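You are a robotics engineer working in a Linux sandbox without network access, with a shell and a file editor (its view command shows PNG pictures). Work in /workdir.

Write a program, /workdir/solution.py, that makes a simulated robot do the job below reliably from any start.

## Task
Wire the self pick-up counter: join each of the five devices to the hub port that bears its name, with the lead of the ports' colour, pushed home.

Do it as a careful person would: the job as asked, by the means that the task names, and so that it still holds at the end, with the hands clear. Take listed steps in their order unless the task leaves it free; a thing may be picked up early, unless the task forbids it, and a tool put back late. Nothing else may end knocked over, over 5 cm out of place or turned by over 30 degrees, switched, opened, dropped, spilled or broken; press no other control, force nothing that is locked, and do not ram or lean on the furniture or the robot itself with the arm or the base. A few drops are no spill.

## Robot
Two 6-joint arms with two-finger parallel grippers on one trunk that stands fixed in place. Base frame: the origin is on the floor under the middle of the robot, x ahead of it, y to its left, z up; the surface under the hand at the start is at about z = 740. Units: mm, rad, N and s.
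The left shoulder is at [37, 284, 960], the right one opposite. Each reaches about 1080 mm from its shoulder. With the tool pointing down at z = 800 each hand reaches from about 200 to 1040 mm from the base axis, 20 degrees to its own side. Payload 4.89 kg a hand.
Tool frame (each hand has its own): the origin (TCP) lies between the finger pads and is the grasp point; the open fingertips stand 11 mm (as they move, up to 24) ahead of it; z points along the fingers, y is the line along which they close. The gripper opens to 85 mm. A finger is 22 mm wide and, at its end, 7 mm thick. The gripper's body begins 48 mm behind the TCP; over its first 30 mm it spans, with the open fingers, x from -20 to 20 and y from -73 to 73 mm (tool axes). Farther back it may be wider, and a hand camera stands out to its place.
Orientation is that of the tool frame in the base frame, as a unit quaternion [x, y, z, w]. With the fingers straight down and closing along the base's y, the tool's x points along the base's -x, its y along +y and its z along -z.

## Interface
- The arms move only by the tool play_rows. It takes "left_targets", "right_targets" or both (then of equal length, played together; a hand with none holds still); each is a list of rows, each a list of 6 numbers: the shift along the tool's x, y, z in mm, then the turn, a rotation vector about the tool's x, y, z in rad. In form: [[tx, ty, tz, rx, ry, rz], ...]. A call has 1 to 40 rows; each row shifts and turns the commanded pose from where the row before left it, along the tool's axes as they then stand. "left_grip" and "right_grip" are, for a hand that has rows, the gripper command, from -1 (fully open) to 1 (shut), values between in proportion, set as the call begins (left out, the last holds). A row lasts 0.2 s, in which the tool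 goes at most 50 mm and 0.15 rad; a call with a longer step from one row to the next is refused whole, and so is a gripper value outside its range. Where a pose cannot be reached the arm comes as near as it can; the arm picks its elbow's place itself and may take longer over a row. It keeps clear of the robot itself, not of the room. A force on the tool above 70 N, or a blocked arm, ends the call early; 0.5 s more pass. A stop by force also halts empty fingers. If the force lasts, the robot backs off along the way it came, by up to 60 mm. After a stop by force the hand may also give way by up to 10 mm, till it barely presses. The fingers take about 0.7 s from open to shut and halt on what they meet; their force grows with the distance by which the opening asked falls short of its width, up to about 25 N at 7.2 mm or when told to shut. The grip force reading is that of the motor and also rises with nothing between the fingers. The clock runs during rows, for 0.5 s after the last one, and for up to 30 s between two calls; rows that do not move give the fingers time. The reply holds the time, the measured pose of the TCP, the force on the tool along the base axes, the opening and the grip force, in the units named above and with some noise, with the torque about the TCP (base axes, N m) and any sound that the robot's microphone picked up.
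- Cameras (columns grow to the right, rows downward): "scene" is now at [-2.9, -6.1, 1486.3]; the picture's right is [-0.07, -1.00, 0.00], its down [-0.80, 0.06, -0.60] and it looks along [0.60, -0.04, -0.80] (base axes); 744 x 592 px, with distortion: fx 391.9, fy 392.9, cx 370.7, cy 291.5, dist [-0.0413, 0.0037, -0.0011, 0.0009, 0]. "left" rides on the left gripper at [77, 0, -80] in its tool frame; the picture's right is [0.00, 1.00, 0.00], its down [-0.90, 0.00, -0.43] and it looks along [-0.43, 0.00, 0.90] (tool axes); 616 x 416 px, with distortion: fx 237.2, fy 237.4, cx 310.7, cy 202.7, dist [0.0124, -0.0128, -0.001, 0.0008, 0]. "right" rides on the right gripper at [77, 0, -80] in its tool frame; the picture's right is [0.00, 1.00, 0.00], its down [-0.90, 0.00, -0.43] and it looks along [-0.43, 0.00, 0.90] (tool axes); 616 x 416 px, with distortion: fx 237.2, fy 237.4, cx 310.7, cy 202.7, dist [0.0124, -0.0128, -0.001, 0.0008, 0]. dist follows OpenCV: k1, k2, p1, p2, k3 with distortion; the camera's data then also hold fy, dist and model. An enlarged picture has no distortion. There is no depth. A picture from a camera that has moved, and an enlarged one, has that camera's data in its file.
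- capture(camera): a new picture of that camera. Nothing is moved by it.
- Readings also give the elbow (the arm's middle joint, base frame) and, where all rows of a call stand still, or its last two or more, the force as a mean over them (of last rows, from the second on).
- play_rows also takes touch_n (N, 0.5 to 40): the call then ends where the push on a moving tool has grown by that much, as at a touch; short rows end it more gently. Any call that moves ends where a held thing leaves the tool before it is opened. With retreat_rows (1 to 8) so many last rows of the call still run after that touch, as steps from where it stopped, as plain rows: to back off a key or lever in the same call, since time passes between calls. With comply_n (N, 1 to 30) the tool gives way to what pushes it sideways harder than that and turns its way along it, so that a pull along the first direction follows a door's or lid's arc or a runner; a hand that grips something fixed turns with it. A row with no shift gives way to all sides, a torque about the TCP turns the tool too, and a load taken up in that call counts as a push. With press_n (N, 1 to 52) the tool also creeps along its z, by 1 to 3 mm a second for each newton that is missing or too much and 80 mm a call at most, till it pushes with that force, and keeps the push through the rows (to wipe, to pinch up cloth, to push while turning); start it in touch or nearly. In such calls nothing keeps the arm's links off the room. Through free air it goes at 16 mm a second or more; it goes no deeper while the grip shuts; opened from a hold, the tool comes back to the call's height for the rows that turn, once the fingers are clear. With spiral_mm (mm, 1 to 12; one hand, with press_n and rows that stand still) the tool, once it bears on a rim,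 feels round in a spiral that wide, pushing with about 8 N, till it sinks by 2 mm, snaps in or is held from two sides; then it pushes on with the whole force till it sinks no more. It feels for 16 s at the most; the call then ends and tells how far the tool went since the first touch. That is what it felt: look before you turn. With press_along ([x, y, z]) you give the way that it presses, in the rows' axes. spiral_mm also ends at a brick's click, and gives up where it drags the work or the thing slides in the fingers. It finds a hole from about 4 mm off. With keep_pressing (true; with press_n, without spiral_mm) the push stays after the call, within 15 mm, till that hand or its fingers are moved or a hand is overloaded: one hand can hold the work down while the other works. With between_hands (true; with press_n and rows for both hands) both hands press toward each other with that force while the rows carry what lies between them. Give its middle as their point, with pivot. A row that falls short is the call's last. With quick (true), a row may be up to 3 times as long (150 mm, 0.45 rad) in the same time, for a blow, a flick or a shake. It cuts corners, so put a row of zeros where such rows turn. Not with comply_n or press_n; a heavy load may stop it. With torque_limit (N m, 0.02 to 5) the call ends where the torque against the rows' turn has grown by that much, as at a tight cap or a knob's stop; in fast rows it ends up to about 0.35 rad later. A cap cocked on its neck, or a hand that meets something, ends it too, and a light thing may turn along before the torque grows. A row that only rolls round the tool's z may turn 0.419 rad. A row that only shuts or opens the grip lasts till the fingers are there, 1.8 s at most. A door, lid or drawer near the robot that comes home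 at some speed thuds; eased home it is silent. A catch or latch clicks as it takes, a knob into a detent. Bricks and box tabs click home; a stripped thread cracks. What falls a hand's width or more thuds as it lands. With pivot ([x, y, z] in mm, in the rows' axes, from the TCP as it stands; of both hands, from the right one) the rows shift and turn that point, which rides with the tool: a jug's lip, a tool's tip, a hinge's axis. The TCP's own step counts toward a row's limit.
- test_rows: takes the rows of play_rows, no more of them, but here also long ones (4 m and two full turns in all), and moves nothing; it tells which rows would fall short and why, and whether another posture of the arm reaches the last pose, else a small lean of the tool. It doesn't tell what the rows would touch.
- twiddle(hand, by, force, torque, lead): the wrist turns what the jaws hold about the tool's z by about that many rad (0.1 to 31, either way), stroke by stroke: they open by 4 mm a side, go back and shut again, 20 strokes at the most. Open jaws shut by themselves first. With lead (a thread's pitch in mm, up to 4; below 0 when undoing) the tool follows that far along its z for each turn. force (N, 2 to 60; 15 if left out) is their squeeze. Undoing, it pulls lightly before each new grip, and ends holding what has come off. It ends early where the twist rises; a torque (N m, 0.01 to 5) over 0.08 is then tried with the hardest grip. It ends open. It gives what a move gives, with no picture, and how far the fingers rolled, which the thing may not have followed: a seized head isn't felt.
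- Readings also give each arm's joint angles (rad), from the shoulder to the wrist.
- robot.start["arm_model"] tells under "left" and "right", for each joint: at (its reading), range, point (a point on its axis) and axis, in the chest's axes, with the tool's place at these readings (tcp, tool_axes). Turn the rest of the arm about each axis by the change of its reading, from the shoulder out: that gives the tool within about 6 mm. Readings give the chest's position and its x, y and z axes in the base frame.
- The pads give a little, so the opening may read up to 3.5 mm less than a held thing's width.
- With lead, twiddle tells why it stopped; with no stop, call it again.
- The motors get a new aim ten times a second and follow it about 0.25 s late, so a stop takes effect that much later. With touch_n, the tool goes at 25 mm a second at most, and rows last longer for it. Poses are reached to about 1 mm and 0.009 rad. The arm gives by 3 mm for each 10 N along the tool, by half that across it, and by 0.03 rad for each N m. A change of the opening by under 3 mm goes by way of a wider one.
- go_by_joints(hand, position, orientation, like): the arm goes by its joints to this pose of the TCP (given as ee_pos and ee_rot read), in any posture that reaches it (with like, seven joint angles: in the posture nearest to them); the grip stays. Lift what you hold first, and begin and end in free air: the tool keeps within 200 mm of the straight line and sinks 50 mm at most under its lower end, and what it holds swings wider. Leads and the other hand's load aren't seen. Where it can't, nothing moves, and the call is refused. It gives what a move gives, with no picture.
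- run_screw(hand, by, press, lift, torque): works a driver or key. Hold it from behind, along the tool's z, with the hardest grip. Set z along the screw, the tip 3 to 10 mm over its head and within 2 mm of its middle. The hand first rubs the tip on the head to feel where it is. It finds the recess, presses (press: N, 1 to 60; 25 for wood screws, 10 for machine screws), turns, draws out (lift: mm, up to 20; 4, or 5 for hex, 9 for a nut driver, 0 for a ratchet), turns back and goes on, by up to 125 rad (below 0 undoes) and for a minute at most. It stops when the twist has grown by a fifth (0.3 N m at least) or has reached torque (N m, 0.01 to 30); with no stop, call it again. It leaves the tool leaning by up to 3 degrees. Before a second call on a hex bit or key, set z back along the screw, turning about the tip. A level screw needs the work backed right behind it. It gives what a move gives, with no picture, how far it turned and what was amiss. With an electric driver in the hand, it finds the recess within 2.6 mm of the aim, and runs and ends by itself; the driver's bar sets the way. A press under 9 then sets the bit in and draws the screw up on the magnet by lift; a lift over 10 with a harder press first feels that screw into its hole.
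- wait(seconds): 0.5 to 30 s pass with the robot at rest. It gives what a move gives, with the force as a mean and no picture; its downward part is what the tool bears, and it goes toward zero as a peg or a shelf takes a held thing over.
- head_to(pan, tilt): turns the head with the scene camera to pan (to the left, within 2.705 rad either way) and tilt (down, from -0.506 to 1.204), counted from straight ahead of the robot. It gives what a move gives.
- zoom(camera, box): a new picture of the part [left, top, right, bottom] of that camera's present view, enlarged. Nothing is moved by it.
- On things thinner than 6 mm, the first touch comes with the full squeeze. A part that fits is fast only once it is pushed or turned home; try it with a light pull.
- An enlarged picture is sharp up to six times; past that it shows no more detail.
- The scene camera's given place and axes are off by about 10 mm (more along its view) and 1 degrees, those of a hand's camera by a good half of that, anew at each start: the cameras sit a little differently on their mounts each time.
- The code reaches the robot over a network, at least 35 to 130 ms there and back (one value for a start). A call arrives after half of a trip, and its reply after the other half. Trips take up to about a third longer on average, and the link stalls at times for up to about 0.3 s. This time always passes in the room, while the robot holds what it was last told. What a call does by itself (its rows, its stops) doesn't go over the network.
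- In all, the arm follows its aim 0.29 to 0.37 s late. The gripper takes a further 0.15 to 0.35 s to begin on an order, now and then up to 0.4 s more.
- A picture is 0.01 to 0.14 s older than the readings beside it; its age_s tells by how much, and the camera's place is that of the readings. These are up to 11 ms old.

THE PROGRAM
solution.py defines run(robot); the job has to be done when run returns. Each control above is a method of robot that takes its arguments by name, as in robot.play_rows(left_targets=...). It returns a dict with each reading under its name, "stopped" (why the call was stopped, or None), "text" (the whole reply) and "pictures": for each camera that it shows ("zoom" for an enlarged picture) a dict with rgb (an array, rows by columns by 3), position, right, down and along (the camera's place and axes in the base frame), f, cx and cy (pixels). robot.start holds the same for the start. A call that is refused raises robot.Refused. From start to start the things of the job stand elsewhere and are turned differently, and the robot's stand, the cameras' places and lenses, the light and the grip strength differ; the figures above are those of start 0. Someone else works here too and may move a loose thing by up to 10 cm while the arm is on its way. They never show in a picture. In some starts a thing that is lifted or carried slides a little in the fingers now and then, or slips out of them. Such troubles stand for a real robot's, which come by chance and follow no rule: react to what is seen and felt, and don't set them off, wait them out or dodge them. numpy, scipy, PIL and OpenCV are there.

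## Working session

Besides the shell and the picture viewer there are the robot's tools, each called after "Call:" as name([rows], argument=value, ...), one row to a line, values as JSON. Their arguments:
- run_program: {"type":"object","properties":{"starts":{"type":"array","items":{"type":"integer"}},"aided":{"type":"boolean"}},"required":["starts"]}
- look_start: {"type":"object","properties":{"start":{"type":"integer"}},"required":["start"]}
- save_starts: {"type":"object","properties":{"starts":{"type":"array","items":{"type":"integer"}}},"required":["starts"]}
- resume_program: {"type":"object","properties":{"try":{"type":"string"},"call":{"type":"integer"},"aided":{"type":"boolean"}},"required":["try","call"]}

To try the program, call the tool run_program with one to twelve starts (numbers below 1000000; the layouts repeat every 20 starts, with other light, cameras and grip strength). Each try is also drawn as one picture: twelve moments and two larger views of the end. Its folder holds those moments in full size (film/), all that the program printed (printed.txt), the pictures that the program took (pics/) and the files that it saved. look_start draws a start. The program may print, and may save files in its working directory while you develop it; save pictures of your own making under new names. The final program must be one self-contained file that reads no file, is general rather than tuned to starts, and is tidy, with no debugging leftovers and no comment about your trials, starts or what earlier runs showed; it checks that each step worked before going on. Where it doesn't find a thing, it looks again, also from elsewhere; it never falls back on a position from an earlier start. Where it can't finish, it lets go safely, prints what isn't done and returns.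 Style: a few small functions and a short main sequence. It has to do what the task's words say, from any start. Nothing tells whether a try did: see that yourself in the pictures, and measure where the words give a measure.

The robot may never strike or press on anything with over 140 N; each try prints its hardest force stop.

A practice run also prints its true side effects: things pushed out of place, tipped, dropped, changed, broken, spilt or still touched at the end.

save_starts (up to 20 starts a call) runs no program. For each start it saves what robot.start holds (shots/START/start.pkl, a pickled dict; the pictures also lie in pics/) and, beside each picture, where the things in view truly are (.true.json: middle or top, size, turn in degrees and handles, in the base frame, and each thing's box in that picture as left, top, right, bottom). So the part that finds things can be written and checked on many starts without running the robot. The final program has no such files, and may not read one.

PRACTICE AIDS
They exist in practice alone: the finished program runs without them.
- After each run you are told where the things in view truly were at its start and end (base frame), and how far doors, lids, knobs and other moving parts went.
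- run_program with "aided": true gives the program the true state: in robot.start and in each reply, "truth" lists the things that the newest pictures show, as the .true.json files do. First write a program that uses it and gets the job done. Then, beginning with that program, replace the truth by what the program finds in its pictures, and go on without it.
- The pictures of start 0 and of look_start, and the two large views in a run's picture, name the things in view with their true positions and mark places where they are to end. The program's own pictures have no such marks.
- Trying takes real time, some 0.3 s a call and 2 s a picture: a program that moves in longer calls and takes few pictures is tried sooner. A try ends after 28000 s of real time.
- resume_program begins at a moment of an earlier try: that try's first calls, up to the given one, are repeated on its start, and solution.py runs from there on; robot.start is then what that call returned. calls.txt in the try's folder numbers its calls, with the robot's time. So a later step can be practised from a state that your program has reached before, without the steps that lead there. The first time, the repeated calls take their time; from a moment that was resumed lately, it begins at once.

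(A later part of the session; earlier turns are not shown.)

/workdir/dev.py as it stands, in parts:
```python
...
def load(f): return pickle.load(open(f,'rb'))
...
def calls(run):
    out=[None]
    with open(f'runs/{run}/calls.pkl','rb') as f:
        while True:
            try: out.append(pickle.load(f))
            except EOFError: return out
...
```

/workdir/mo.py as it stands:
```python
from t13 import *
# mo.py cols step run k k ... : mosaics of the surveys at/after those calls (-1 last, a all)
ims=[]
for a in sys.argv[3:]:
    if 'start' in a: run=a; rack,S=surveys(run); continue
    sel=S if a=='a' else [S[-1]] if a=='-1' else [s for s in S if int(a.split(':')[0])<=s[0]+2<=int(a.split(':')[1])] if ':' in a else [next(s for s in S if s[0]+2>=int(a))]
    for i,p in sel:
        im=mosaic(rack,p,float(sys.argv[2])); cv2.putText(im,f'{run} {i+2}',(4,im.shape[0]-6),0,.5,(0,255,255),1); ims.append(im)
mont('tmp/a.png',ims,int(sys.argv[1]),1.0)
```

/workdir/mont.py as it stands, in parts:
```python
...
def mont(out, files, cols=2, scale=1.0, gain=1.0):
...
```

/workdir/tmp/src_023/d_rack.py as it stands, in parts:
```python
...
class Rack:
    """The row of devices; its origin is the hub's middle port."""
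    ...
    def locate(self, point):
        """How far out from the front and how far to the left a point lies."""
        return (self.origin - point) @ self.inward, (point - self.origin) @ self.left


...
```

```bash
cd /workdir && python lg.py 025 | sed 's/ | err [^|]*//' | cut -c1-240 | grep -v '^$' | head -120
```

```text
== 025_start1 good 16 34 [0.18 0.33 0.38] [31]y [53]yP [75]r [97]r [118]p [140]p [161]g [183]gP [206]w [227]w 
 GAPS [-0.8 -0.8 -1.2 -0.8 -0.4 -0.4 -0.4 -0.4 -0.4 -0.4]
== 025_start14 good 15 35 [0.3 0.45 1.11] [31]y [53]y [72]rR [87]r [109]rP [131]p [152]p [173]w [194]w [215]g [236]gP 
 GAPS [-0.4 0. -1.2 -0.4 0. 0. 0. -0.4 0. -0.8]
== 025_start15 good 19 39 [0.18 0.35 0.49] [32]y [54]y [75]r [97]rP [119]g 
[141] green [100. -31.] t0 ('left', 0.0, 6, '') | fit [100. -31.5] z5.2 ypr [59. 0. 3.] d0.01/0.006| down 0 0 [-2.4 1.7 -0.4] [-0. 1. 0.] | grip 11.3 11.0 | push [-11.7 -0.2 -0.2] | spiral [0.3 -0.3 0.7] SNAP
[164]w [185]w [206]p [227]p 
 GAPS [-0.4 0. -0.4 -0.4 0. -0.8 -0.8 -0.8 -0.4 -1.2]
== 025_start18 good 18 37 [0.11 0.25 0.38] [31]y 
[53] yellow [158. 119.] t0 ('left', 0.0, 3, '') | fit [157.8 118.] z6.6 ypr [-51. -1. 74.] d0.02/0.004| down -32 3.2 [0.9 -0.1 0.4] [-0. 0. 0.] | ploughed [1.4 -0.9 0.2] | grip 15.6 15.6 | push [-1.8 -0.8 -2.4] | spiral [-1.4 4.7 -2.4] []
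[81] yellow [91. 69.] t0 ('left', 0.0, 3, '') | fit [91.5 66.9] z7.0 ypr [93. -0. 91.] d0.09/0.006| down 0 0 [-0.9 -1.3 0.2] [-0. 0. 1.] | grip 12.9 12.9
[103] yellow [128. 91.] t2 ('left', 0.0, 3, '') | fit [128.2 92.5] z7.8 ypr [54. 1. 79.] d0.08/0.003| down -44 2.0 W48 [0.1 0.6 1.7] [0. 0. 0.] | ploughed [0.4 0.4 0.5] | grip 0.0 0.0
[122] hang 1 left | took 15.1 | play_rows ['heard: pop'] | push [0.4 -0. 0.3] SNAP
[142] yellow [142. 185.] t0 ('left', 0.0, 3, '') | fit [143. 184.8] z8.2 ypr [-147. -1. 87.] d0.12/0.005| down -24 1.6 [0.9 -1.8 1.2] [-0. -1. -0.] | ploughed [-0.2 0.7 0.5] | grip 5.7 5.7
[161] yellow [169. 170.] t1 ('left', 0.0, 3, '') | fit [170.9 170.6] z8.3 ypr [-155. -0. 85.] d0.12/0.005| down -30 1.5 W16 [0.6 0.2 0.3] [-0. -0. 0.] | ploughed [1.1 -0.1 0.5] | grip 3.2 3.2
[180] yellow [186. 164.] t2 ('left', 0.0, 3, '') | fit [186.8 163.9] z8.4 ypr [-159. -0. 87.] d0.08/0.006| down 2 1.5 [1.2 -0.6 5.4] [-0. 0. 1.]
[195] hang 1 left | took 14.9 | play_rows ['heard: pop'] | push [0.5 0.2 -0.6] SNAP
[215] yellow [130. 155.] t0 ('left', 0.0, 3, '') | fit [132.3 154.1] z7.8 ypr [-132. -0. 89.] d0.10/0.004| down 0 0 W10 [-0.3 0.1 0.7] [0. 2. 0.] | grip 13.2 13.2
[237] yellow [109. 190.] t1 ('left', 0.0, 3, '') | fit [111.9 190.] z8.2 ypr [-6. 0. 77.] d0.07/0.008| down 36 1.6 [0. -0.5 -1.6] [-0. -0. -0.] | ploughed [-0.2 -0.1 -1.] | grip 2.6 2.6
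[254] yellow [18. 166.] t0 None | play_rows ['heard: thud'] | STOP stopped in row 14 (left hand): the held thing left the tool
[264] hang 1 left | took 15.1 | play_rows ['heard: pop'] | push [0.3 0.1 0.2] SNAP
[284] yellow [213. 216.] t0 ('left', 0.0, 3, '') | fit [213.9 215.5] z7.6 ypr [133. 0. 90.] d0.14/0.006| down 0 0 [0.1 -0.6 -0.3] [-0. -0. -1.] | grip 13.0 13.0
[306] yellow [165. 260.] t1 ('left', 0.0, 3, '') | fit [164.6 260.] z6.7 ypr [48. -0. 89.] d0.15/0.005| down 0 0 [-0.2 -0.7 0.1] [0. 0. -1.] | grip 13.2 13.2
[328] yellow [172. 242.] t2 ('left', 0.0, 3, '') | fit [173.2 240.5] z7.4 ypr [67. 0. 89.] d0.14/0.006| down 2 2.4 [0.2 0.1 -0.5] [-0. 1. -1.] | ploughed [-1. 0.8 -0.1] | grip 12.5 12.5
[351] hang 1 left | took 15.2 | play_rows ['heard: pop'] | push [0.4 -0.1 0.1] SNAP
[371] yellow [181. 203.] t0 ('left', 0.0, 3, '') | fit [182. 203.6] z7.5 ypr [77. -0. 89.] d0.13/0.007| down 0 0 [-1. 1.5 3.4] [-0. -0. 0.] | grip 13.1 13.1
[393] yellow [175. 258.] t1 ('left', 0.0, 3, '') | fit [175.9 258.8] z7.0 ypr [52. -0. 89.] d0.15/0.005| down 0 0 [-0.4 -0.4 0.6] [-1. 0. 0.] | grip 13.0 13.0
[415] yellow [169. 252.] t2 ('left', 0.0, 3, '') | fit [169.6 251.8] z7.5 ypr [52. -0. 89.] d0.09/0.005| down 2 2.3 [-1.5 -1.8 -1.6] [-0. -0. 0.] | ploughed [-0.5 -0.3 -0.4] | grip 13.0 13.0
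[438] yellow [133. 283.] t2 ('left', 0.0, 3, '') | fit [133.4 282.5] z7.6 ypr [-1. -0. 88.] d0.00/0.007| down 2 2.2 [-1.2 1.6 0.7] [1. -0. 0.] | ploughed [-0.4 1. 0.9] | grip 13.2 13.2
[461] yellow [130. 284.] t3 ('left', 0.0, 3, '') | fit [131.5 284.2] z6.9 ypr [-1. 0. 88.] d0.04/0.006| down -10 2.9 [-0.4 1. 0.2] [0. 0. -1.] | ploughed [0.3 0.7 0.8] | grip 12.7 12.7
[484] yellow [147. 242.] t5 ('left', 0.0, 3, '') | fit [147.6 241.2] z7.3 ypr [39. -0. 89.] d0.12/0.005| down 4 2.5 [0.6 -1.3 0.9] [-1. -0. 0.] | ploughed [-0.4 -0.6 -0.8] | grip 13.2 13.2
[507]r [529]rP 
[551] yellow [197. 158.] t0 ('left', 0.0, 3, '') | fit [198. 158.6] z9.6 ypr [90. 6. 83.] d0.07/0.006| down -16 0 [0.9 -0.3 -0.3] [1. -0. 1.] | ploughed [0. -0. -0.] | grip 13.2 13.2
[574] yellow [182. 195.] t1 ('left', 0.0, 3, '') | fit [182.1 196.7] z8.6 ypr [63. 1. 78.] d0.05/0.004| down 4 1.1 [-1.1 -1.2 -0.2] [-0. 1. 0.] | ploughed [1.3 -0.7 0.2] | grip 13.0 13.0
[597] yellow [151. 183.] t2 ('left', 0.0, 3, '') | fit [152.4 183.] z9.1 ypr [52. 6. 89.] d0.13/0.006| down 2 0.4 [0.2 -0.3 0.5] [-1. 0. 1.] | ploughed [0.3 -0.1 0.4] | grip 13.2 13.2
[620] yellow [142. 218.] t2 ('left', 0.0, 3, '') | fit [141.7 217.9] z8.3 ypr [18. 0. 89.] d0.09/0.006| down 2 1.5 [0.8 -0.2 0.3] [0. -0. 1.] | ploughed [-1.1 0.2 0.2] | grip 13.3 13.3
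[643] yellow [126. 248.] t2 ('left', 0.0, 3, '') | fit [125.4 247.5] z8.0 ypr [-2. 0. 89.] d0.04/0.006| down 0 0 W10 [-1.2 0.8 -0.2] [-1. -0. -1.] | grip 13.2 13.2
[665] yellow [130. 278.] t2 ('left', 0.0, 3, '') | fit [130.6 278.2] z6.7 ypr [-12. -0. 87.] d0.10/0.005| down -44 3.1 W48 [2. -0.9 -0.2] [0. 0. 1.] | ploughed [1.9 -1.1 0.2] | grip 5.5 5.5
[684] yellow [141. 286.] t3 ('left', 0.0, 3, '') | fit [141.8 285.4] z7.1 ypr [7. -0. 88.] d0.14/0.005| down -8 2.8 [0.5 -1. -1.2] [-1. -0. -0.] | ploughed [-0.1 -0.7 -0.7] | grip 14.0 14.0 | play_rows ['heard: pop'] | push [-12.1 0.8 -1.1]
[712] hang 2 left | took 12.0 | play_rows ['heard: pop'] | push [0.2 0.2 0.3] SNAP | seated 2 0.0 | seated 2 0.0
[732]r [759]yR 
[773] yellow [217. 257.] t1 ('left', 0.0, 3, '') | fit [218.3 255.7] z11.7 ypr [-149. -12. 81.] d0.13/0.005| down -44 0 W48 [2.7 -0.4 -0.] [1. -1. 1.] | ploughed [1.1 -0.4 1.4] | grip 8.4 7.1
[792] yellow [208. 260.] t2 ('left', 0.0, 3, '') | fit [208.4 258.8] z8.9 ypr [-158. 3. 85.] d0.14/0.004| down 2 0.7 [-0.5 0.5 -1.2] [0. 0. -1.] | ploughed [-0.2 0.2 -1.4] | grip 13.3 13.3
[815] yellow [153. 255.] t2 ('left', 0.0, 3, '') | fit [154.5 253.2] z17.4 ypr [-47. -9. 26.] d0.09/0.043| down -44 0 W48 [-1.5 -2.4 -1.2] [-1. 0. -1.] | ploughed [-0.5 -1.2 0.] | grip 13.0 13.0
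[838] yellow [147. 266.] t2 ('left', 0.0, 3, '') | fit [148.1 264.9] z15.4 ypr [-51. -5. 2.] d0.14/0.043| down -44 0 W48 [-0.5 0.5 0.2] [0. -0. -0.] | ploughed [0.8 0.4 1.4] | grip 13.3 13.3
[861] yellow [147. 278.] t3 ('left', 0.0, 3, '') | fit [149.3 274.6] z15.0 ypr [-18. 12. 85.] d0.23/0.007| down -44 0 W48 [-0. -0.3 0.7] [1. -1. 1.] | ploughed [1.6 -0.2 -0.4] | grip 13.1 13.1
[884]p [906]pP 
[928] yellow [175. 251.] t0 ('left', 0.0, 3, '') | fit [176.4 248.] z19.1 ypr [-23. -3. 85.] d0.22/0.011| down -16 0 W17 [-0.6 0.4 0.8] [-0. 0. -1.] | ploughed [-0.3 -1.1 0.1] | grip 13.2 12.7
[951] yellow [138. 251.] t1 ('left', 0.0, 3, '') | fit [140. 251.5] z22.1 ypr [150. -37. 40.] d0.09/0.032| SHORT n: row 22 (row 22: joint 6 at its end (1 is at the shoulder); short by 2.0 mm and 0.14 rad) | SHORT n: row 1 (row 1: joint 6 at
[971] yellow [40. 181.] t0 None | SHORT n: row 1 (row 1: joint 6 at its end (1 is at the shoulder); short by 15.0 mm and 0.122 rad) | STOP stopped in row 24 (left hand): the force on the tool passed its limit at 92 N (the readings are from 
[982]yR 
[1000] yellow [138. 251.] t2 ('left', 0.0, 1, 'D') | fit [140.8 251.3] z21.1 ypr [150. -37. 40.] d0.08/0.029| SHORT n: row 21 (row 21: joint 6 at its end (1 is at the shoulder); short by 2.0 mm and 0.052 rad) | SHORT n: row 1 (row 1: joint 
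[1014] yellow [15. 191.] t2 ('left', 0.3, 1, '') | fit [18.1 186.6] z33.7 ypr [-3. -0. 1.] d0.01/0.011| down -8 0 W20 [0.2 0.7 0.7] [-0. -0. 1.] | ploughed [0.5 -0.9 1.3] | play_rows ['heard: pop'] | grip 15.2 15.2 | push [0.4 -0.4 -0.] SNA
[1037] yellow [145. 293.] t0 ('left', 0.0, 3, '') | fit [145. 292.7] z9.0 ypr [-17. 0. 50.] d0.05/0.004| down -8 0.8 [-0.4 -0.8 0.1] [-0. 0. -0.] | ploughed [0.7 -0.8 1.] | grip 19.8 19.8
[1056] yellow [145. 293.] t1 ('left', 0.0, 3, '') | fit [146.1 293.1] z9.4 ypr [-20. 1. 37.] d0.01/0.004| down 0 0 W6 [1. 1.3 0.] [0. -0. 0.] | grip 19.8 19.8
[1074] yellow [151. 296.] t2 ('left', 0.0, 3, '') | fit [150.8 295.7] z10.2 ypr [-25. 2. 36.] d0.05/0.005| down -4 0 W15 [0.7 -2.5 0.2] [0. -1. 0.] | ploughed [0.6 -0.4 0.7] | grip 19.4 19.4
[1093] yellow [163. 303.] t3 ('left', 0.0, 3, '') | fit [162.5 302.5] z9.4 ypr [-28. 1. 37.] d0.02/0.006| down -4 0.3 W16 [1.5 0.1 -0.4] [0. 0. -0.] | ploughed [-1.7 -0.3 -0.6] | grip 19.8 19.8
[1112] yellow [171. 305.] t4 ('left', 0.0, 3, '') | fit [170.8 305.1] z8.9 ypr [-26. 1. 35.] d0.06/0.004| down 6 0.8 W17 [1.2 -0.1 -0.] [0. 0. -1.] | ploughed [0.5 1.2 1.] | grip 19.8 19.8
[1131] yellow [180. 308.] t5 ('left', 0.0, 3, '') | fit [179.1 307.4] z8.8 ypr [-18. 1. 30.] d0.02/0.004| down 4 1.0 W20 [-1.7 1. 1.4] [0. -1. 1.] | ploughed [-1.2 0.7 -1.] | grip 19.9 19.9
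[1150] red [15. 296.] t0 ('left', 0.3, 0, '') | fit [12.3 290.] z36.0 ypr [0. -2. -5.] d0.01/0.011| down -14 0 W10 [0.3 -0.5 1.8] [0. -1. 1.] | ploughed [-0. -1.2 0.5] | play_rows ['heard: pop'] | grip 11.9 11.9 | play_rows ['heard: pop'] |
[1171]rR [1184]rP 
[1206] yellow [111. 346.] t0 ('left', 0.0, 3, '') | fit [110.9 345.5] z7.5 ypr [-54. 0. 89.] d0.17/0.005| down 0 0 W10 [0.9 -0.2 0.1] [-0. -0. -1.] | grip 13.3 13.3
[1228] yellow [135. 301.] t1 ('left', 0.0, 3, '') | fit [134.2 300.1] z9.7 ypr [-59. 0. 56.] d0.01/0.003| down 0 0 [0.2 0.1 0.4] [0. -0. 0.] | grip 19.4 19.4
[1246] yellow [135. 301.] t2 ('left', 0.0, 3, '') | fit [134.7 299.2] z9.4 ypr [-59. 1. 53.] d0.01/0.003| down 2 0.3 [0.8 -0. 0.5] [0. 0. 1.] | ploughed [1. 1.6 -0.6] | grip 18.9 18.9
SURVEY [0, 1, 2, 5, 7] under: g(160,147,100 d0.02) w(242,-256,-90 d0.06) y(134,300,-59 d0.06) w(263,267,80 d0.10) g(168,-373,-90 d0.12) GAPS [-0.8 -0.4 -0.8 -4. -4. 0. -4. 0. -4. -4.]
 GAPS [-0.8 -0.4 -0.8 -4. -4. 0. -4. 0. -4. -4.]
== 025_start6 good 20 40 [0.18 0.62 1.06] [31]y [53]y [74]r [96]r [117]p [138]p [159]wP [181]wP 
[203] green [262. -336.] t0 ('right', 0.0, 9, '') | fit [261. -335.] z6.7 ypr [-96. 0. 3.] d0.13/0.010| down 0 0 [-1.5 -0.5 -0.2] [-0. 0. 0.] | grip 10.8 10.8 | push [-13.6 0.8 -0.7] | spiral [0.7 0.1 2.] SNAP
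[226]gP 
 GAPS [-0.8 -0.4 -0.8 -0.8 -0.4 0.8 0.4 0.8 1.2 0.4]
== 025_start9 good 19 38 [0.17 0.36 0.58] [31]y [53]yP [75]r [97]rP [119]p [140]p [161]w [182]w [203]g [224]gP 
 GAPS [0. 0. -0.4 0. 0. 0.4 0. 0.4 0.4 0.]
```

```bash
cd /workdir && grep SURVEY runs/025_start18/log.txt | cut -c1-220 | head -24; python mo.py 3 1.6 025_start18 0:420
```

```text
[29] SURVEY [] under: y(161,315,90 d0.01) r(83,-203,-90 d0.01) y(163,-169,-90 d0.01) p(33,159,90 d0.02) p(128,-287,-100 d0.02) g(168,-414,-90 d0.03) w(259,268,90 d0.03) r(47,294,80 d0.04) g(179,112,90 d0.05) w(243,-256,-
[51] SURVEY [1] under: p(128,-286,-100 d0.01) g(177,112,90 d0.01) p(33,159,90 d0.01) r(83,-202,-90 d0.02) y(158,118,-50 d0.02) g(168,-412,-90 d0.03) w(259,268,90 d0.04) w(242,-256,-90 d0.04) r(47,294,80 d0.05)
[79] SURVEY [1] under: g(168,-415,-90 d0.01) g(152,95,100 d0.01) r(47,294,90 d0.01) p(128,-287,-100 d0.02) y(91,69,90 d0.02) r(83,-200,-90 d0.03) p(30,158,100 d0.03) w(242,-258,-90 d0.05) w(259,268,90 d0.05) g(148,73,-80
[101] SURVEY [1] under: r(47,293,90 d0.01) g(168,-415,-90 d0.02) r(83,-200,-90 d0.03) w(259,267,90 d0.03) p(128,-286,-100 d0.04) p(31,156,100 d0.04) w(242,-258,-90 d0.05) y(128,90,50 d0.08) g(150,94,100 d0.09)
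[120] SURVEY [1] under: r(47,294,90 d0.01) y(101,128,70 d0.01) w(242,-256,-90 d0.02) g(119,132,90 d0.03) r(83,-200,-90 d0.03) w(259,268,90 d0.03) g(168,-390,-90 d0.03) p(128,-287,-100 d0.04) p(30,156,100 d0.05) g(116,110
[140] SURVEY [1] under: r(47,294,90 d0.02) p(29,156,100 d0.02) p(128,-286,-100 d0.02) g(128,164,90 d0.03) r(83,-200,-90 d0.03) w(242,-258,-90 d0.04) w(259,267,90 d0.06) g(167,-360,-90 d0.08) y(142,185,-150 d0.09)
[159] SURVEY [1] under: r(47,294,90 d0.01) p(128,-286,-100 d0.01) r(83,-200,-90 d0.02) w(242,-256,-90 d0.03) p(29,156,100 d0.04) y(168,169,-150 d0.06) g(147,150,90 d0.08) w(260,265,90 d0.09) g(167,-370,-90 d0.09) g(165,-
[178] SURVEY [1] under: r(47,294,90 d0.01) p(29,156,100 d0.03) p(128,-286,-100 d0.03) r(83,-200,-90 d0.05) g(168,133,119 d0.06) w(259,267,90 d0.06) w(242,-258,-90 d0.06) g(168,-375,-90 d0.10) y(185,163,-160 d0.11) r(47,2
[193] SURVEY [1] under: r(47,294,90 d0.01) r(83,-200,-90 d0.02) p(29,156,100 d0.03) p(128,-286,-100 d0.03) w(242,-256,-90 d0.03) w(259,267,90 d0.07) g(168,133,119 d0.08) y(185,163,-160 d0.09) g(167,-373,-90 d0.10) g(158,
[213] SURVEY [1] under: r(47,294,90 d0.02) p(128,-286,-100 d0.02) r(83,-200,-90 d0.02) w(242,-256,-90 d0.03) p(29,156,100 d0.03) w(259,267,90 d0.06) y(129,155,-130 d0.07) g(167,132,119 d0.08) g(167,-373,-90 d0.09)
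[235] SURVEY [1] under: r(47,294,90 d0.01) r(83,-200,-90 d0.02) w(242,-256,-90 d0.02) p(29,156,100 d0.03) p(128,-287,-100 d0.03) w(259,267,90 d0.08) g(167,-375,-90 d0.09) y(108,189,0 d0.09) g(168,133,119 d0.18)
[254] SURVEY [1] under: r(47,294,90 d0.01) w(242,-256,-90 d0.03) r(83,-200,-90 d0.03) p(128,-286,-100 d0.03) w(260,265,90 d0.07) g(167,-373,-90 d0.09) g(165,136,110 d0.09) y(17,165,59 d0.43) p(31,158,100 d0.58 c0.28) y(3
[262] SURVEY [1] under: w(242,-256,-90 d0.01) r(83,-200,-90 d0.03) p(30,158,100 d0.04) p(128,-286,-100 d0.04) r(47,294,90 d0.05) w(260,265,90 d0.06) g(167,-375,-90 d0.07) g(165,136,110 d0.09)
[282] SURVEY [1] under: p(29,158,100 d0.02) w(242,-256,-90 d0.02) p(128,-286,-100 d0.03) r(83,-200,-90 d0.03) r(46,294,90 d0.04) w(260,267,90 d0.04) g(165,138,110 d0.09) g(167,-373,-90 d0.10) y(212,216,130 d0.14)
[304] SURVEY [1] under: p(128,-286,-100 d0.01) p(29,156,100 d0.02) r(83,-200,-90 d0.03) w(260,267,90 d0.03) r(46,294,90 d0.03) w(242,-256,-90 d0.05) g(165,136,110 d0.08) g(168,-375,-90 d0.09) y(164,259,50 d0.12) g(165,-3
[326] SURVEY [1] under: w(242,-256,-90 d0.02) w(260,267,90 d0.03) p(31,158,100 d0.03) r(83,-200,-90 d0.04) r(46,294,90 d0.05) p(128,-286,-100 d0.05) g(165,136,110 d0.07) g(167,-373,-90 d0.08) y(172,241,70 d0.14)
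[349] SURVEY [1] under: w(260,267,90 d0.02) p(29,156,100 d0.02) p(128,-286,-100 d0.03) r(46,294,90 d0.03) r(83,-200,-90 d0.03) w(242,-258,-90 d0.05) y(131,279,20 d0.07) g(168,-376,-90 d0.09) g(165,138,110 d0.10) g(165,-3
[369] SURVEY [1] under: w(260,267,90 d0.01) w(242,-256,-90 d0.02) p(128,-286,-100 d0.05) r(49,297,80 d0.05) r(83,-200,-90 d0.06) g(165,136,110 d0.07) g(167,-373,-90 d0.08) y(181,202,80 d0.13) p(68,164,100 d0.55 c0.12)
[391] SURVEY [1] under: p(128,-286,-100 d0.02) w(260,267,90 d0.03) r(83,-200,-90 d0.04) w(242,-256,-90 d0.04) r(49,297,80 d0.04) g(165,138,110 d0.09) g(167,-373,-90 d0.10) y(175,258,50 d0.12) p(68,164,100 d0.53 c0.13)
[413] SURVEY [1] under: w(242,-258,-90 d0.02) w(260,267,90 d0.03) r(49,299,80 d0.04) p(128,-287,-100 d0.05) r(83,-202,-90 d0.06) g(165,136,110 d0.07) g(167,-375,-90 d0.08) y(169,252,50 d0.09) p(67,164,100 d0.56 c0.11)
[436] SURVEY [1] under: y(133,282,0 d0.01) w(260,267,90 d0.02) w(242,-256,-90 d0.02) p(128,-286,-100 d0.04) r(49,299,80 d0.04) r(83,-200,-90 d0.05) g(165,136,110 d0.08) g(167,-373,-90 d0.10) p(68,165,100 d0.56 c0.12)
[459] SURVEY [1] under: y(130,284,0 d0.01) p(128,-286,-100 d0.02) r(49,297,80 d0.04) r(83,-200,-90 d0.04) w(260,267,90 d0.05) w(243,-255,-90 d0.05) g(165,136,110 d0.08) g(168,-375,-90 d0.10) p(68,164,100 d0.52 c0.14)
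[482] SURVEY [1] under:y w(242,-256,-90 d0.02) w(260,267,90 d0.03) r(49,297,80 d0.04) p(128,-286,-100 d0.05) g(165,136,110 d0.07) y(146,241,40 d0.07) r(83,-200,-90 d0.07) g(167,-373,-90 d0.10) p(65,162,90 d0.67 c0.14)
[505] SURVEY [1] under: w(260,265,90 d0.01) p(128,-287,-100 d0.04) r(49,297,80 d0.04) r(83,-202,-90 d0.05) w(242,-258,-90 d0.06) g(168,-376,-90 d0.08) g(165,136,110 d0.08) y(152,232,50 d0.12) g(165,-354,80 d0.64) p(68,16
```

View /workdir/tmp/a.png

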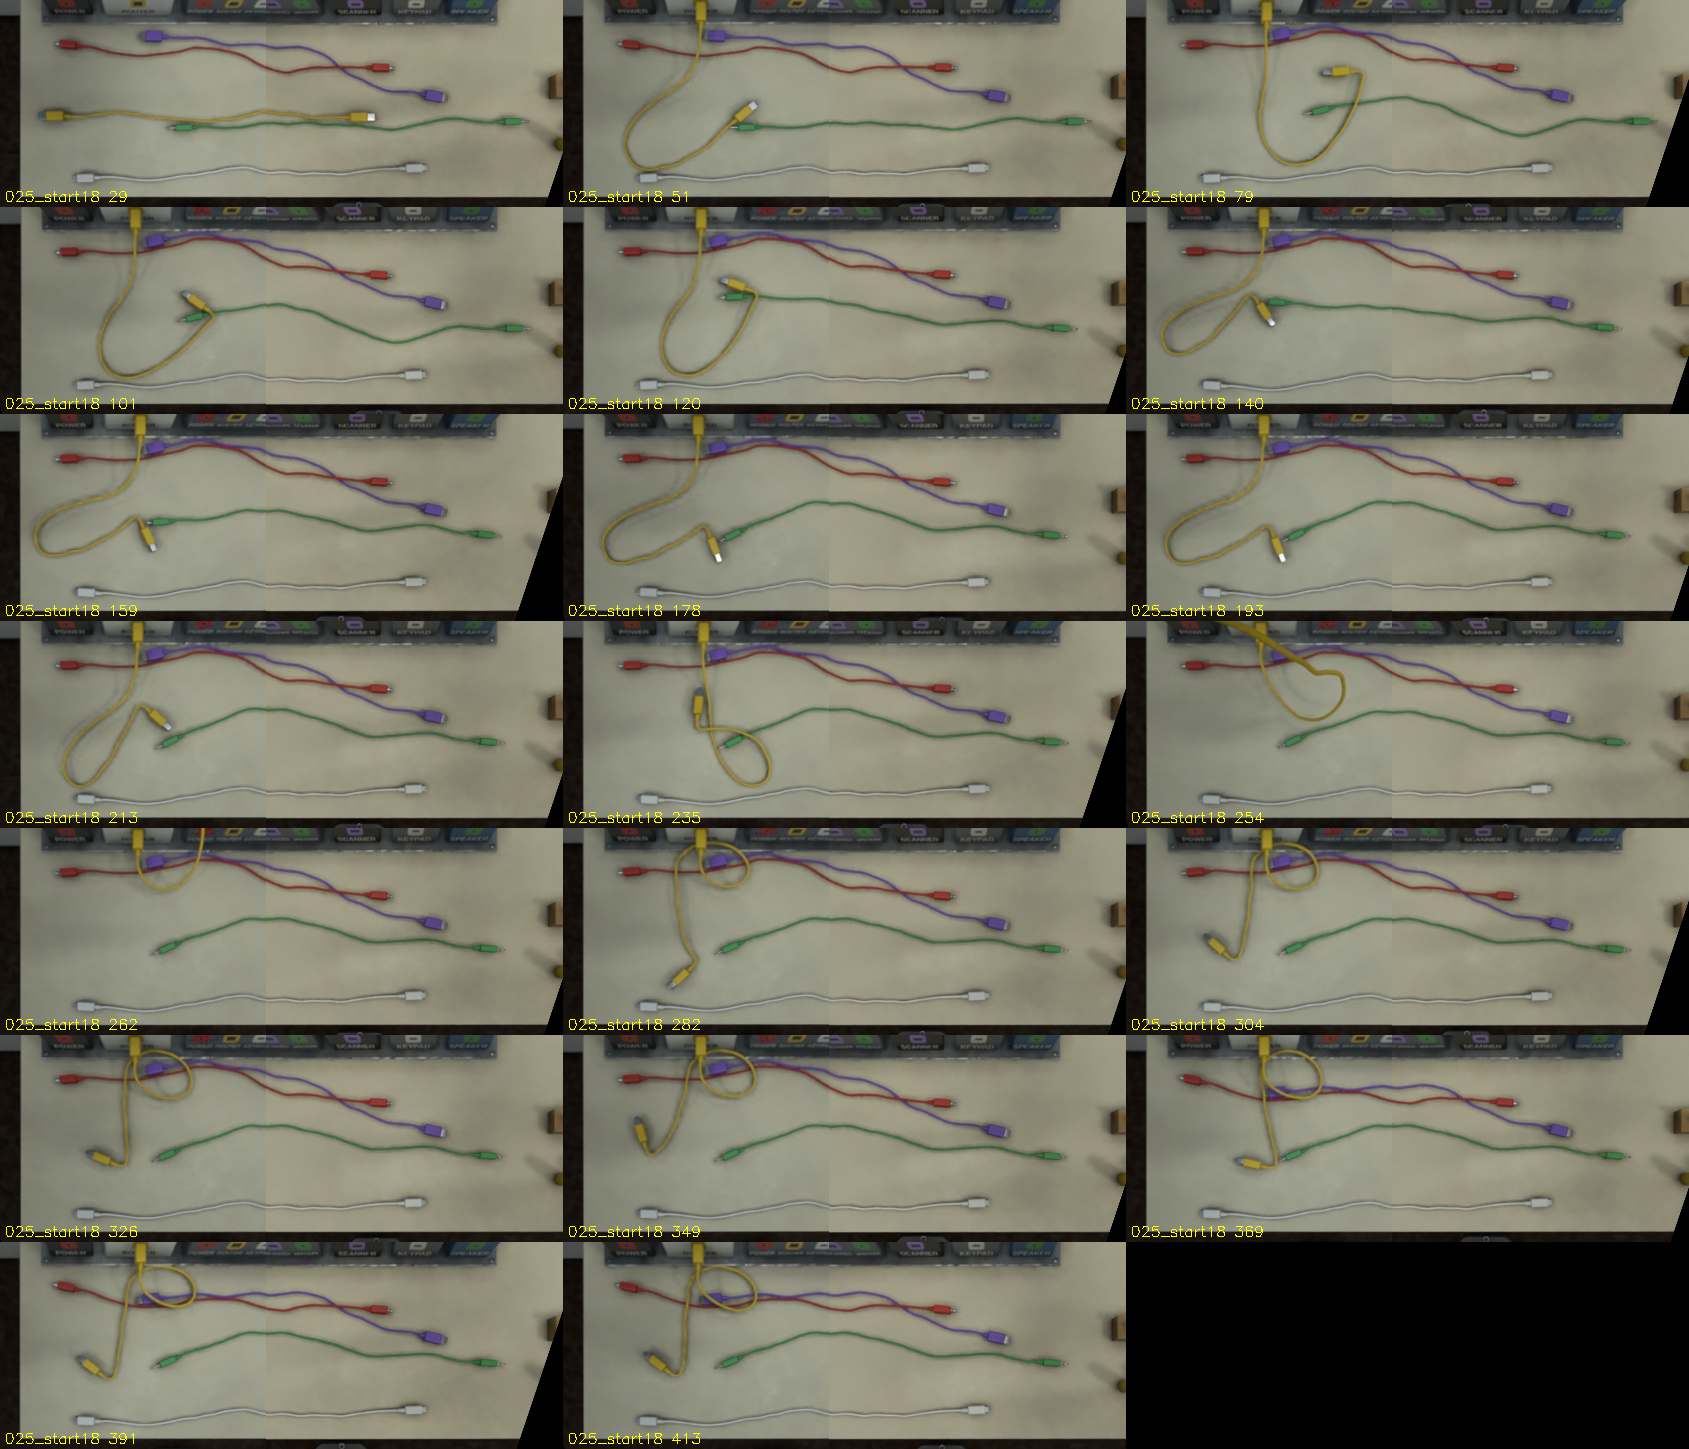

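```bash
cd /workdir && cat t13.py | head -40; python - <<'E'
from t13 import *
np.set_printoptions(suppress=True,linewidth=220,precision=1)
C=calls('025_start18'); pose,m=load('runs/025_start18/calib.pkl'); rack=Rack(pose)
for i in range(58,77):
    n,kw,r=C[i]
    if n=='play_rows' and 'left_targets' in kw:
        p=np.array(r['left_ee_pos'])
        print(i,len(kw['left_targets']),{k:(round(v,2) if isinstance(v,float) else v) for k,v in kw.items() if 'targets' not in k and k!='press_along'},np.round(rack.locate(p),1),round(p[2]-740,1),r['left_force'],r['left_wrist_torque'],r['left_opening'],list(r['pictures']),(r['stopped'] or '')[:110],r.get('heard',''))
E
ls runs/025_start18 runs/025_start18/film
```

```text
from t3 import *
import sys
exec(source('e_plug'))
def first_runs():
    out={}
    for d in sorted(glob.glob('runs/01*_start*'))+['runs/009_start6']:
        n=int(d.split('start')[1])%20
        out.setdefault(n,d.split('/')[1])
    return dict(sorted(out.items()))
def surveys(run):
    C=calls(run); pose,mounts=load(f'runs/{run}/calib.pkl'); rack=Rack(pose)
    Z=[i for i in range(1,len(C)) if C[i][0]=='zoom' and C[i][1]['box']==[118,0,503,260]]
    return rack,[(Z[k],[pic(C,i,mounts)[0] for i in Z[k:k+2]]) for k in range(0,len(Z)-1,2)]
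def mosaic(rack,pics,step=1.5):
    pts=plane_grid(rack.point(140,-45,3),-rack.left,-rack.inward,900,330,step); out=0
    s=rack.locate(pts)[1]; pics=sorted(pics,key=lambda p:-p.place[1]); ims=[]
    for p in pics:
        im=p.sample(pts); ims.append(im*140/table_colour(p,rack.point(150,rack.locate(p.place)[1],0)).mean())
    return np.clip(np.where((s>-20)[...,None],*ims),0,255).astype(np.uint8)[...,::-1].copy()
if __name__=='__main__':
    ims=[]
    for n,run in first_runs().items():
        if len(sys.argv)>1 and str(n) not in sys.argv[1:]: continue
        rack,S=surveys(run); im=mosaic(rack,S[0][1]); cv2.putText(im,str(n),(4,22),0,.8,(0,255,255),2); ims.append(im)
        print(n,open(f'runs/{run}/log.txt').readline().split('good')[1].strip(),end='; ')
    mont('tmp/a.png',ims,3,1.0)
58 3 {'left_grip': 0.41} [182.2 144.8] 122.2 [0.0, 0.3, -0.6] [0.02, 0.01, 0.02] 24.7 []  
59 4 {} [181.4 145.7] 50.3 [0.2, -0.5, -0.3] [0.01, 0.02, -0.02] 24.7 []  
60 5 {'touch_n': 10} [179.2 145.2] 29.3 [-0.3, 0.4, 0.2] [0.03, 0.0, -0.03] 24.7 []  
61 12 {'touch_n': 12} [158.4 119.7] 29.1 [0.4, -0.6, 1.0] [-0.01, 0.03, 0.03] 24.7 []  
62 1 {'left_grip': 1.0} [158.3 120. ] 30.6 [-0.6, 0.7, 5.8] [-0.01, 0.01, -0.02] 15.6 []  
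63 4 {} [158.9 120.1] 42.7 [-0.5, -0.3, -0.7] [0.0, 0.02, 0.01] 15.6 []  
64 11 {} [50.  45.3] 117.4 [-1.1, -0.2, -0.6] [0.02, -0.01, -0.04] 15.6 []  
65 5 {} [46.6 44.8] 58.5 [-3.9, 1.1, 1.1] [0.04, 0.03, 0.01] 14.9 []  
66 4 {} [35.  44.7] 57.4 [-3.9, 0.0, -2.0] [-0.01, 0.04, -0.05] 14.8 []  
67 24 {'touch_n': 22} [17.3 43.2] 56.6 [-1.2, 0.0, 1.2] [0.01, 0.02, -0.03] 14.8 [] stopped in row 23 (left hand): the force on the tool changed by as much as was asked; the commanded pose now l 
68 1 {} [18.4 43.2] 55.9 [0.5, -0.3, 0.0] [0.0, -0.03, -0.03] 14.8 []  
69 3 {'press_n': 24, 'spiral_mm': 6} [16.9 48.7] 56.6 [-7.4, 0.7, -1.8] [-0.02, 0.13, 0.02] 14.8 []  
70 8 {} [43.6 48.6] 58.4 [-0.4, 0.3, 0.0] [0.01, -0.01, 0.0] 14.8 []  
71 5 {} [103.5  48.2] 99.6 [0.3, 0.2, -1.4] [-0.01, 0.03, -0.02] 14.8 []  
72 3 {} [102.5  48.7] 47.0 [1.4, 1.0, 2.8] [0.03, -0.05, -0.02] 14.8 []  
73 3 {'touch_n': 4} [100.8  49.5] 42.8 [0.7, 1.1, 2.9] [-0.04, -0.03, -0.01] 14.8 [] stopped in row 3 (left hand): the force on the tool changed by as much as was asked; the commanded pose now li 
74 1 {'left_grip': 0.44} [102.4  49.6] 41.6 [-0.6, 0.1, 0.3] [-0.01, 0.01, -0.02] 24.3 []  
75 5 {} [102.3  48.3] 122.4 [0.3, 0.9, -0.2] [-0.01, -0.02, -0.02] 24.3 []  
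76 8 {'left_grip': -1.0} [146.3 231.7] 309.3 [-0.5, -0.8, 0.0] [-0.02, -0.03, -0.02] 85.0 []  
runs/025_start18:
calib.pkl
calls.pkl
calls.txt
film
film.png
log.txt
pics
printed.txt
solution.py

runs/025_start18/film:
00_0s.png
01_52s.png
02_130s.png
03_221s.png
04_351s.png
05_551s.png
06_844s.png
07_1048s.png
08_1292s.png
09_1600s.png
10_2073s.png
11_2442s.png
```

```bash
cd /workdir && cat t3.py | head -40; python - <<'E'
from t13 import *
import re
ims=[];n=0
for d in sorted(glob.glob('runs/0[01]*_start*')):
    run=d.split('/')[1]
    try: C=calls(run)
    except Exception as e: continue
    Z=[i for i in range(len(C)) if C[i][0]=='zoom' and list(C[i][1]['box'])==[234,205,388,309]]
    if Z: print(run,len(Z),end='; ')
    for i in Z:
        if len(ims)<20: ims.append(np.asarray(C[i][2]['pictures']['zoom']['rgb'])[...,::-1].copy())
    if len(ims)>=20: break
if ims: mont('tmp/a.png',ims,5,.5)
E
```

```text
from dev import *
exec(source('a_head','b_arm','c_colour','d_rack')); log=print
def pic(C,i,mounts):
    h=C[i][1]['camera']; k=i-1
    while h+'_ee_pos' not in C[k][2]: k-=1
    r=C[k][2]
    return Picture(C[i][2]['pictures']['zoom'],(np.array(r[h+'_ee_pos']),Rotation.from_quat(r[h+'_ee_rot']).as_matrix()),mounts[HANDS.index(h)]),r
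def gridded(im,step,every=10,gain=2):
    im=np.clip(im*gain,0,255).astype(np.uint8)[...,::-1].copy(); h,w=im.shape[:2]; o=im.copy()
    n=int(every/step)
    for k in range(-40,40):
        c=(0,0,255) if k==0 else ((0,255,255) if k%5==0 else (0,160,0))
        cv2.line(o,(w//2+k*n,0),(w//2+k*n,h),c,1); cv2.line(o,(0,h//2+k*n),(w,h//2+k*n),c,1)
    return cv2.addWeighted(im,.6,o,.4,0)
if __name__=='__main__':
    C=calls('008_start1'); pose,mounts=load('runs/007_start1/calib.pkl'); rack=Rack(pose)
    Z=[i for i in range(1,len(C)) if C[i][0]=='zoom']
    ims=[]
    for i in Z[:2]:
        p,r=pic(C,i,mounts); tcp=np.array(r['left_ee_pos'])
        ims.append(gridded(p.sample(plane_grid(tcp+[0,0,50-23.7],np.array([1,0,0]),-UP,220,180,1/3)),1/3,gain=3))
    mont('tmp/a.png',ims,2)
    C=calls('007_start1'); ims=[]
    for i in (5,11,16,18):
        while C[i][0]!='zoom': i+=1
        p,r=pic(C,i,mounts); s={5:250,11:0,16:-300,18:-150}.get(i,0)
        ims.append(gridded(p.sample(plane_grid(rack.point(0,s,50),-rack.left,-UP,300,110,.5)),.5,gain=1.4))
    C=calls('008_start1')
    for i,s in ((Z[2],-350),(Z[5],350)):
        p,r=pic(C,i,mounts)
        ims.append(gridded(p.sample(plane_grid(rack.point(200,s,0),-rack.left,-rack.inward,600,440,1)),1,50,gain=1.2))
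    mont('tmp/b.png',[np.vstack(ims[:2]),np.vstack(ims[2:4])]+ims[4:],2)Traceback (most recent call last):
  File "<stdin>", line 8, in <module>
TypeError: 'NoneType' object is not subscriptable
```

View /workdir/tmp/a.png

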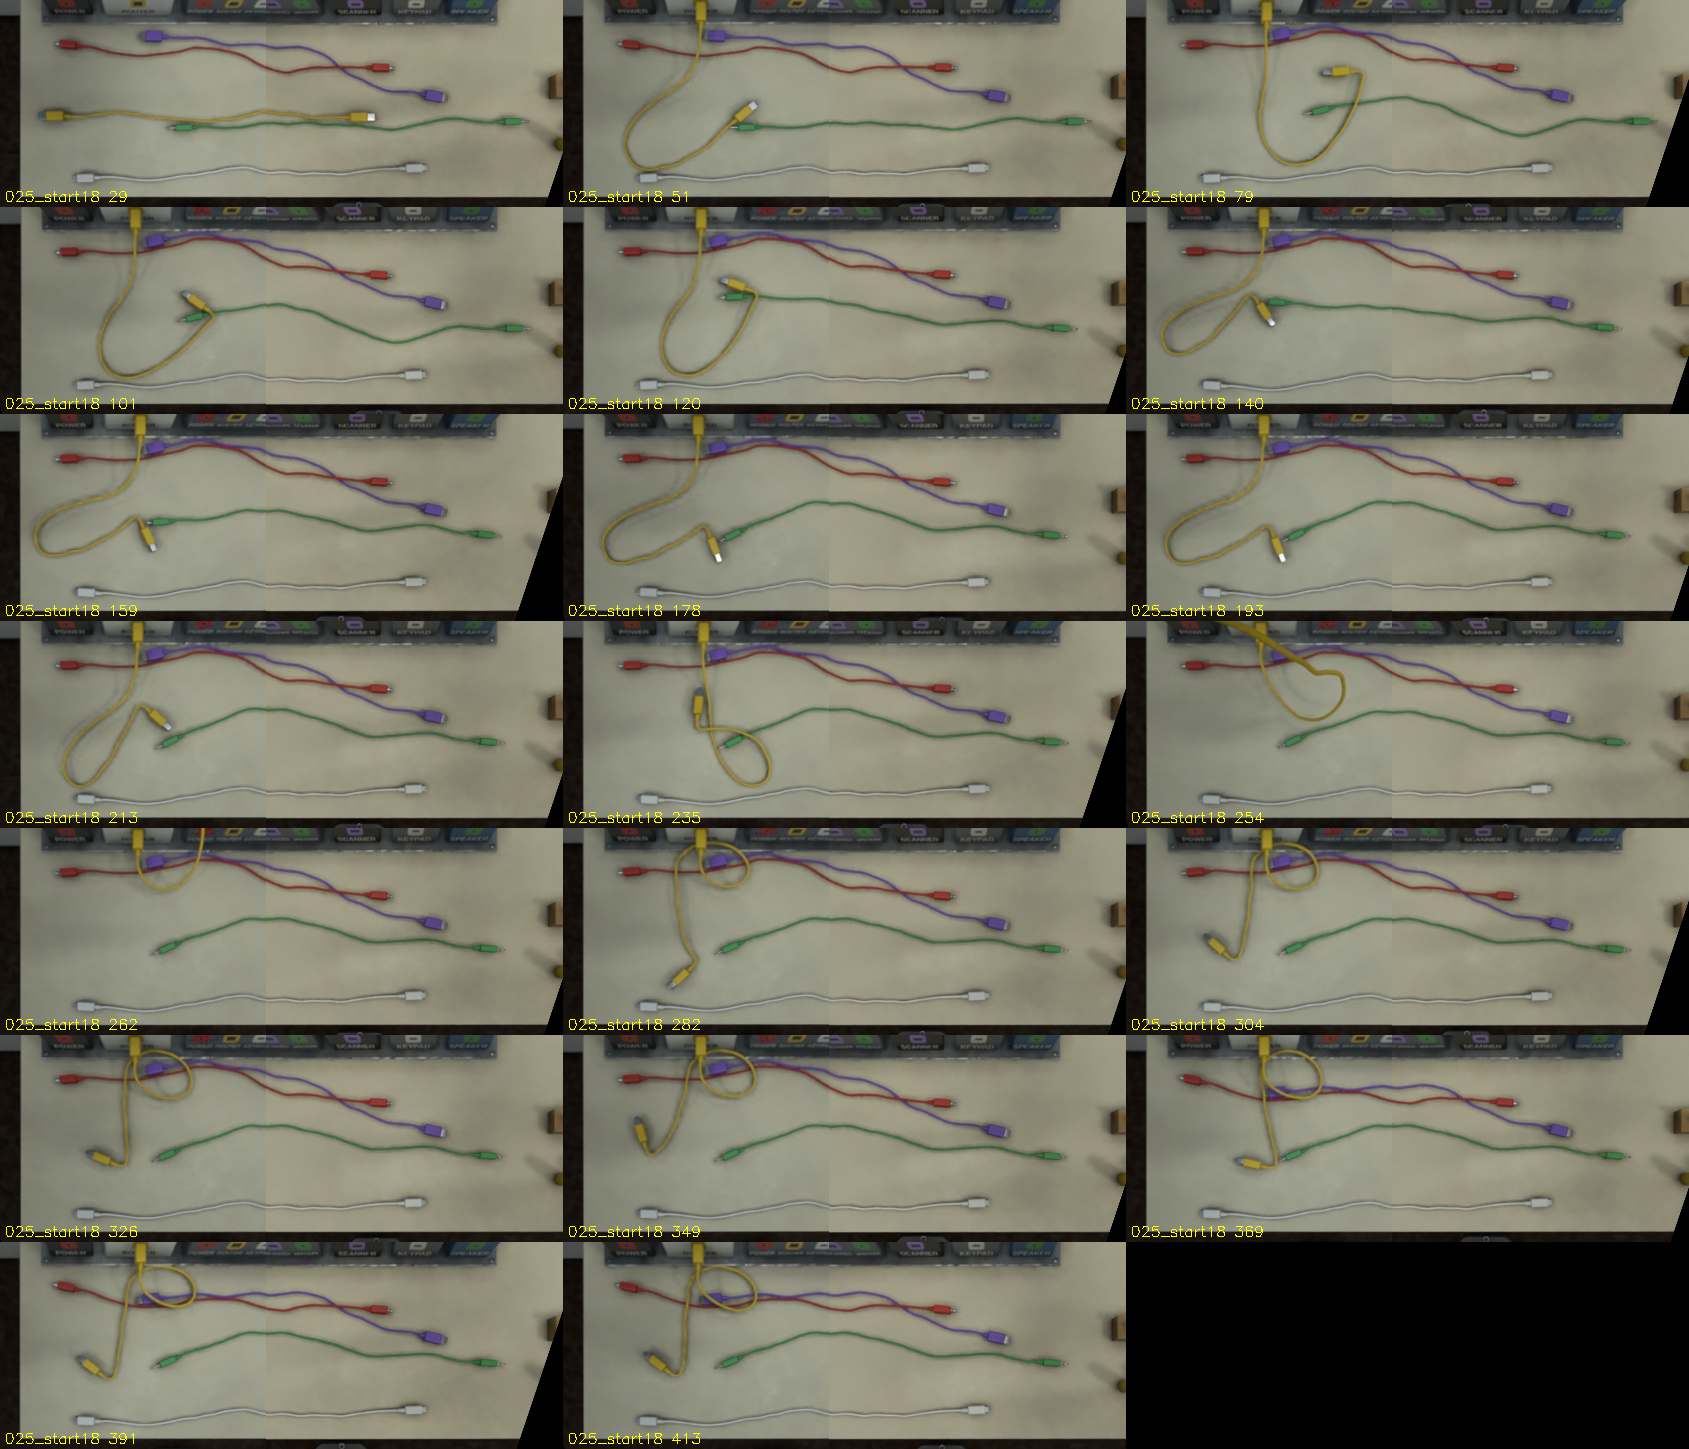

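```bash
cd /workdir && rm tmp/a.png; python - <<'E'
from t13 import *
ims=[]
for d in sorted(glob.glob('runs/0[01]*_start*')):
    run=d.split('/')[1]
    try: C=calls(run)
    except Exception as e: continue
    Z=[i for i in range(1,len(C)) if C[i] and C[i][0]=='zoom' and list(C[i][1]['box'])==[234,205,388,309]]
    if Z: print(run,len(Z),end='; ')
    for i in Z:
        if len(ims)<20: ims.append(np.asarray(C[i][2]['pictures']['zoom']['rgb'])[...,::-1].copy())
if ims: mont('tmp/a.png',ims,5,.45)
E
ls -la tmp/a.png
```

```text
007_start1 20; 007_start11 20; 007_start4 26; 011_start10 8; 011_start16 10; 011_start7 12; -rw-r--r-- 1 agent agent 1143919 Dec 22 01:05 tmp/a.png
```

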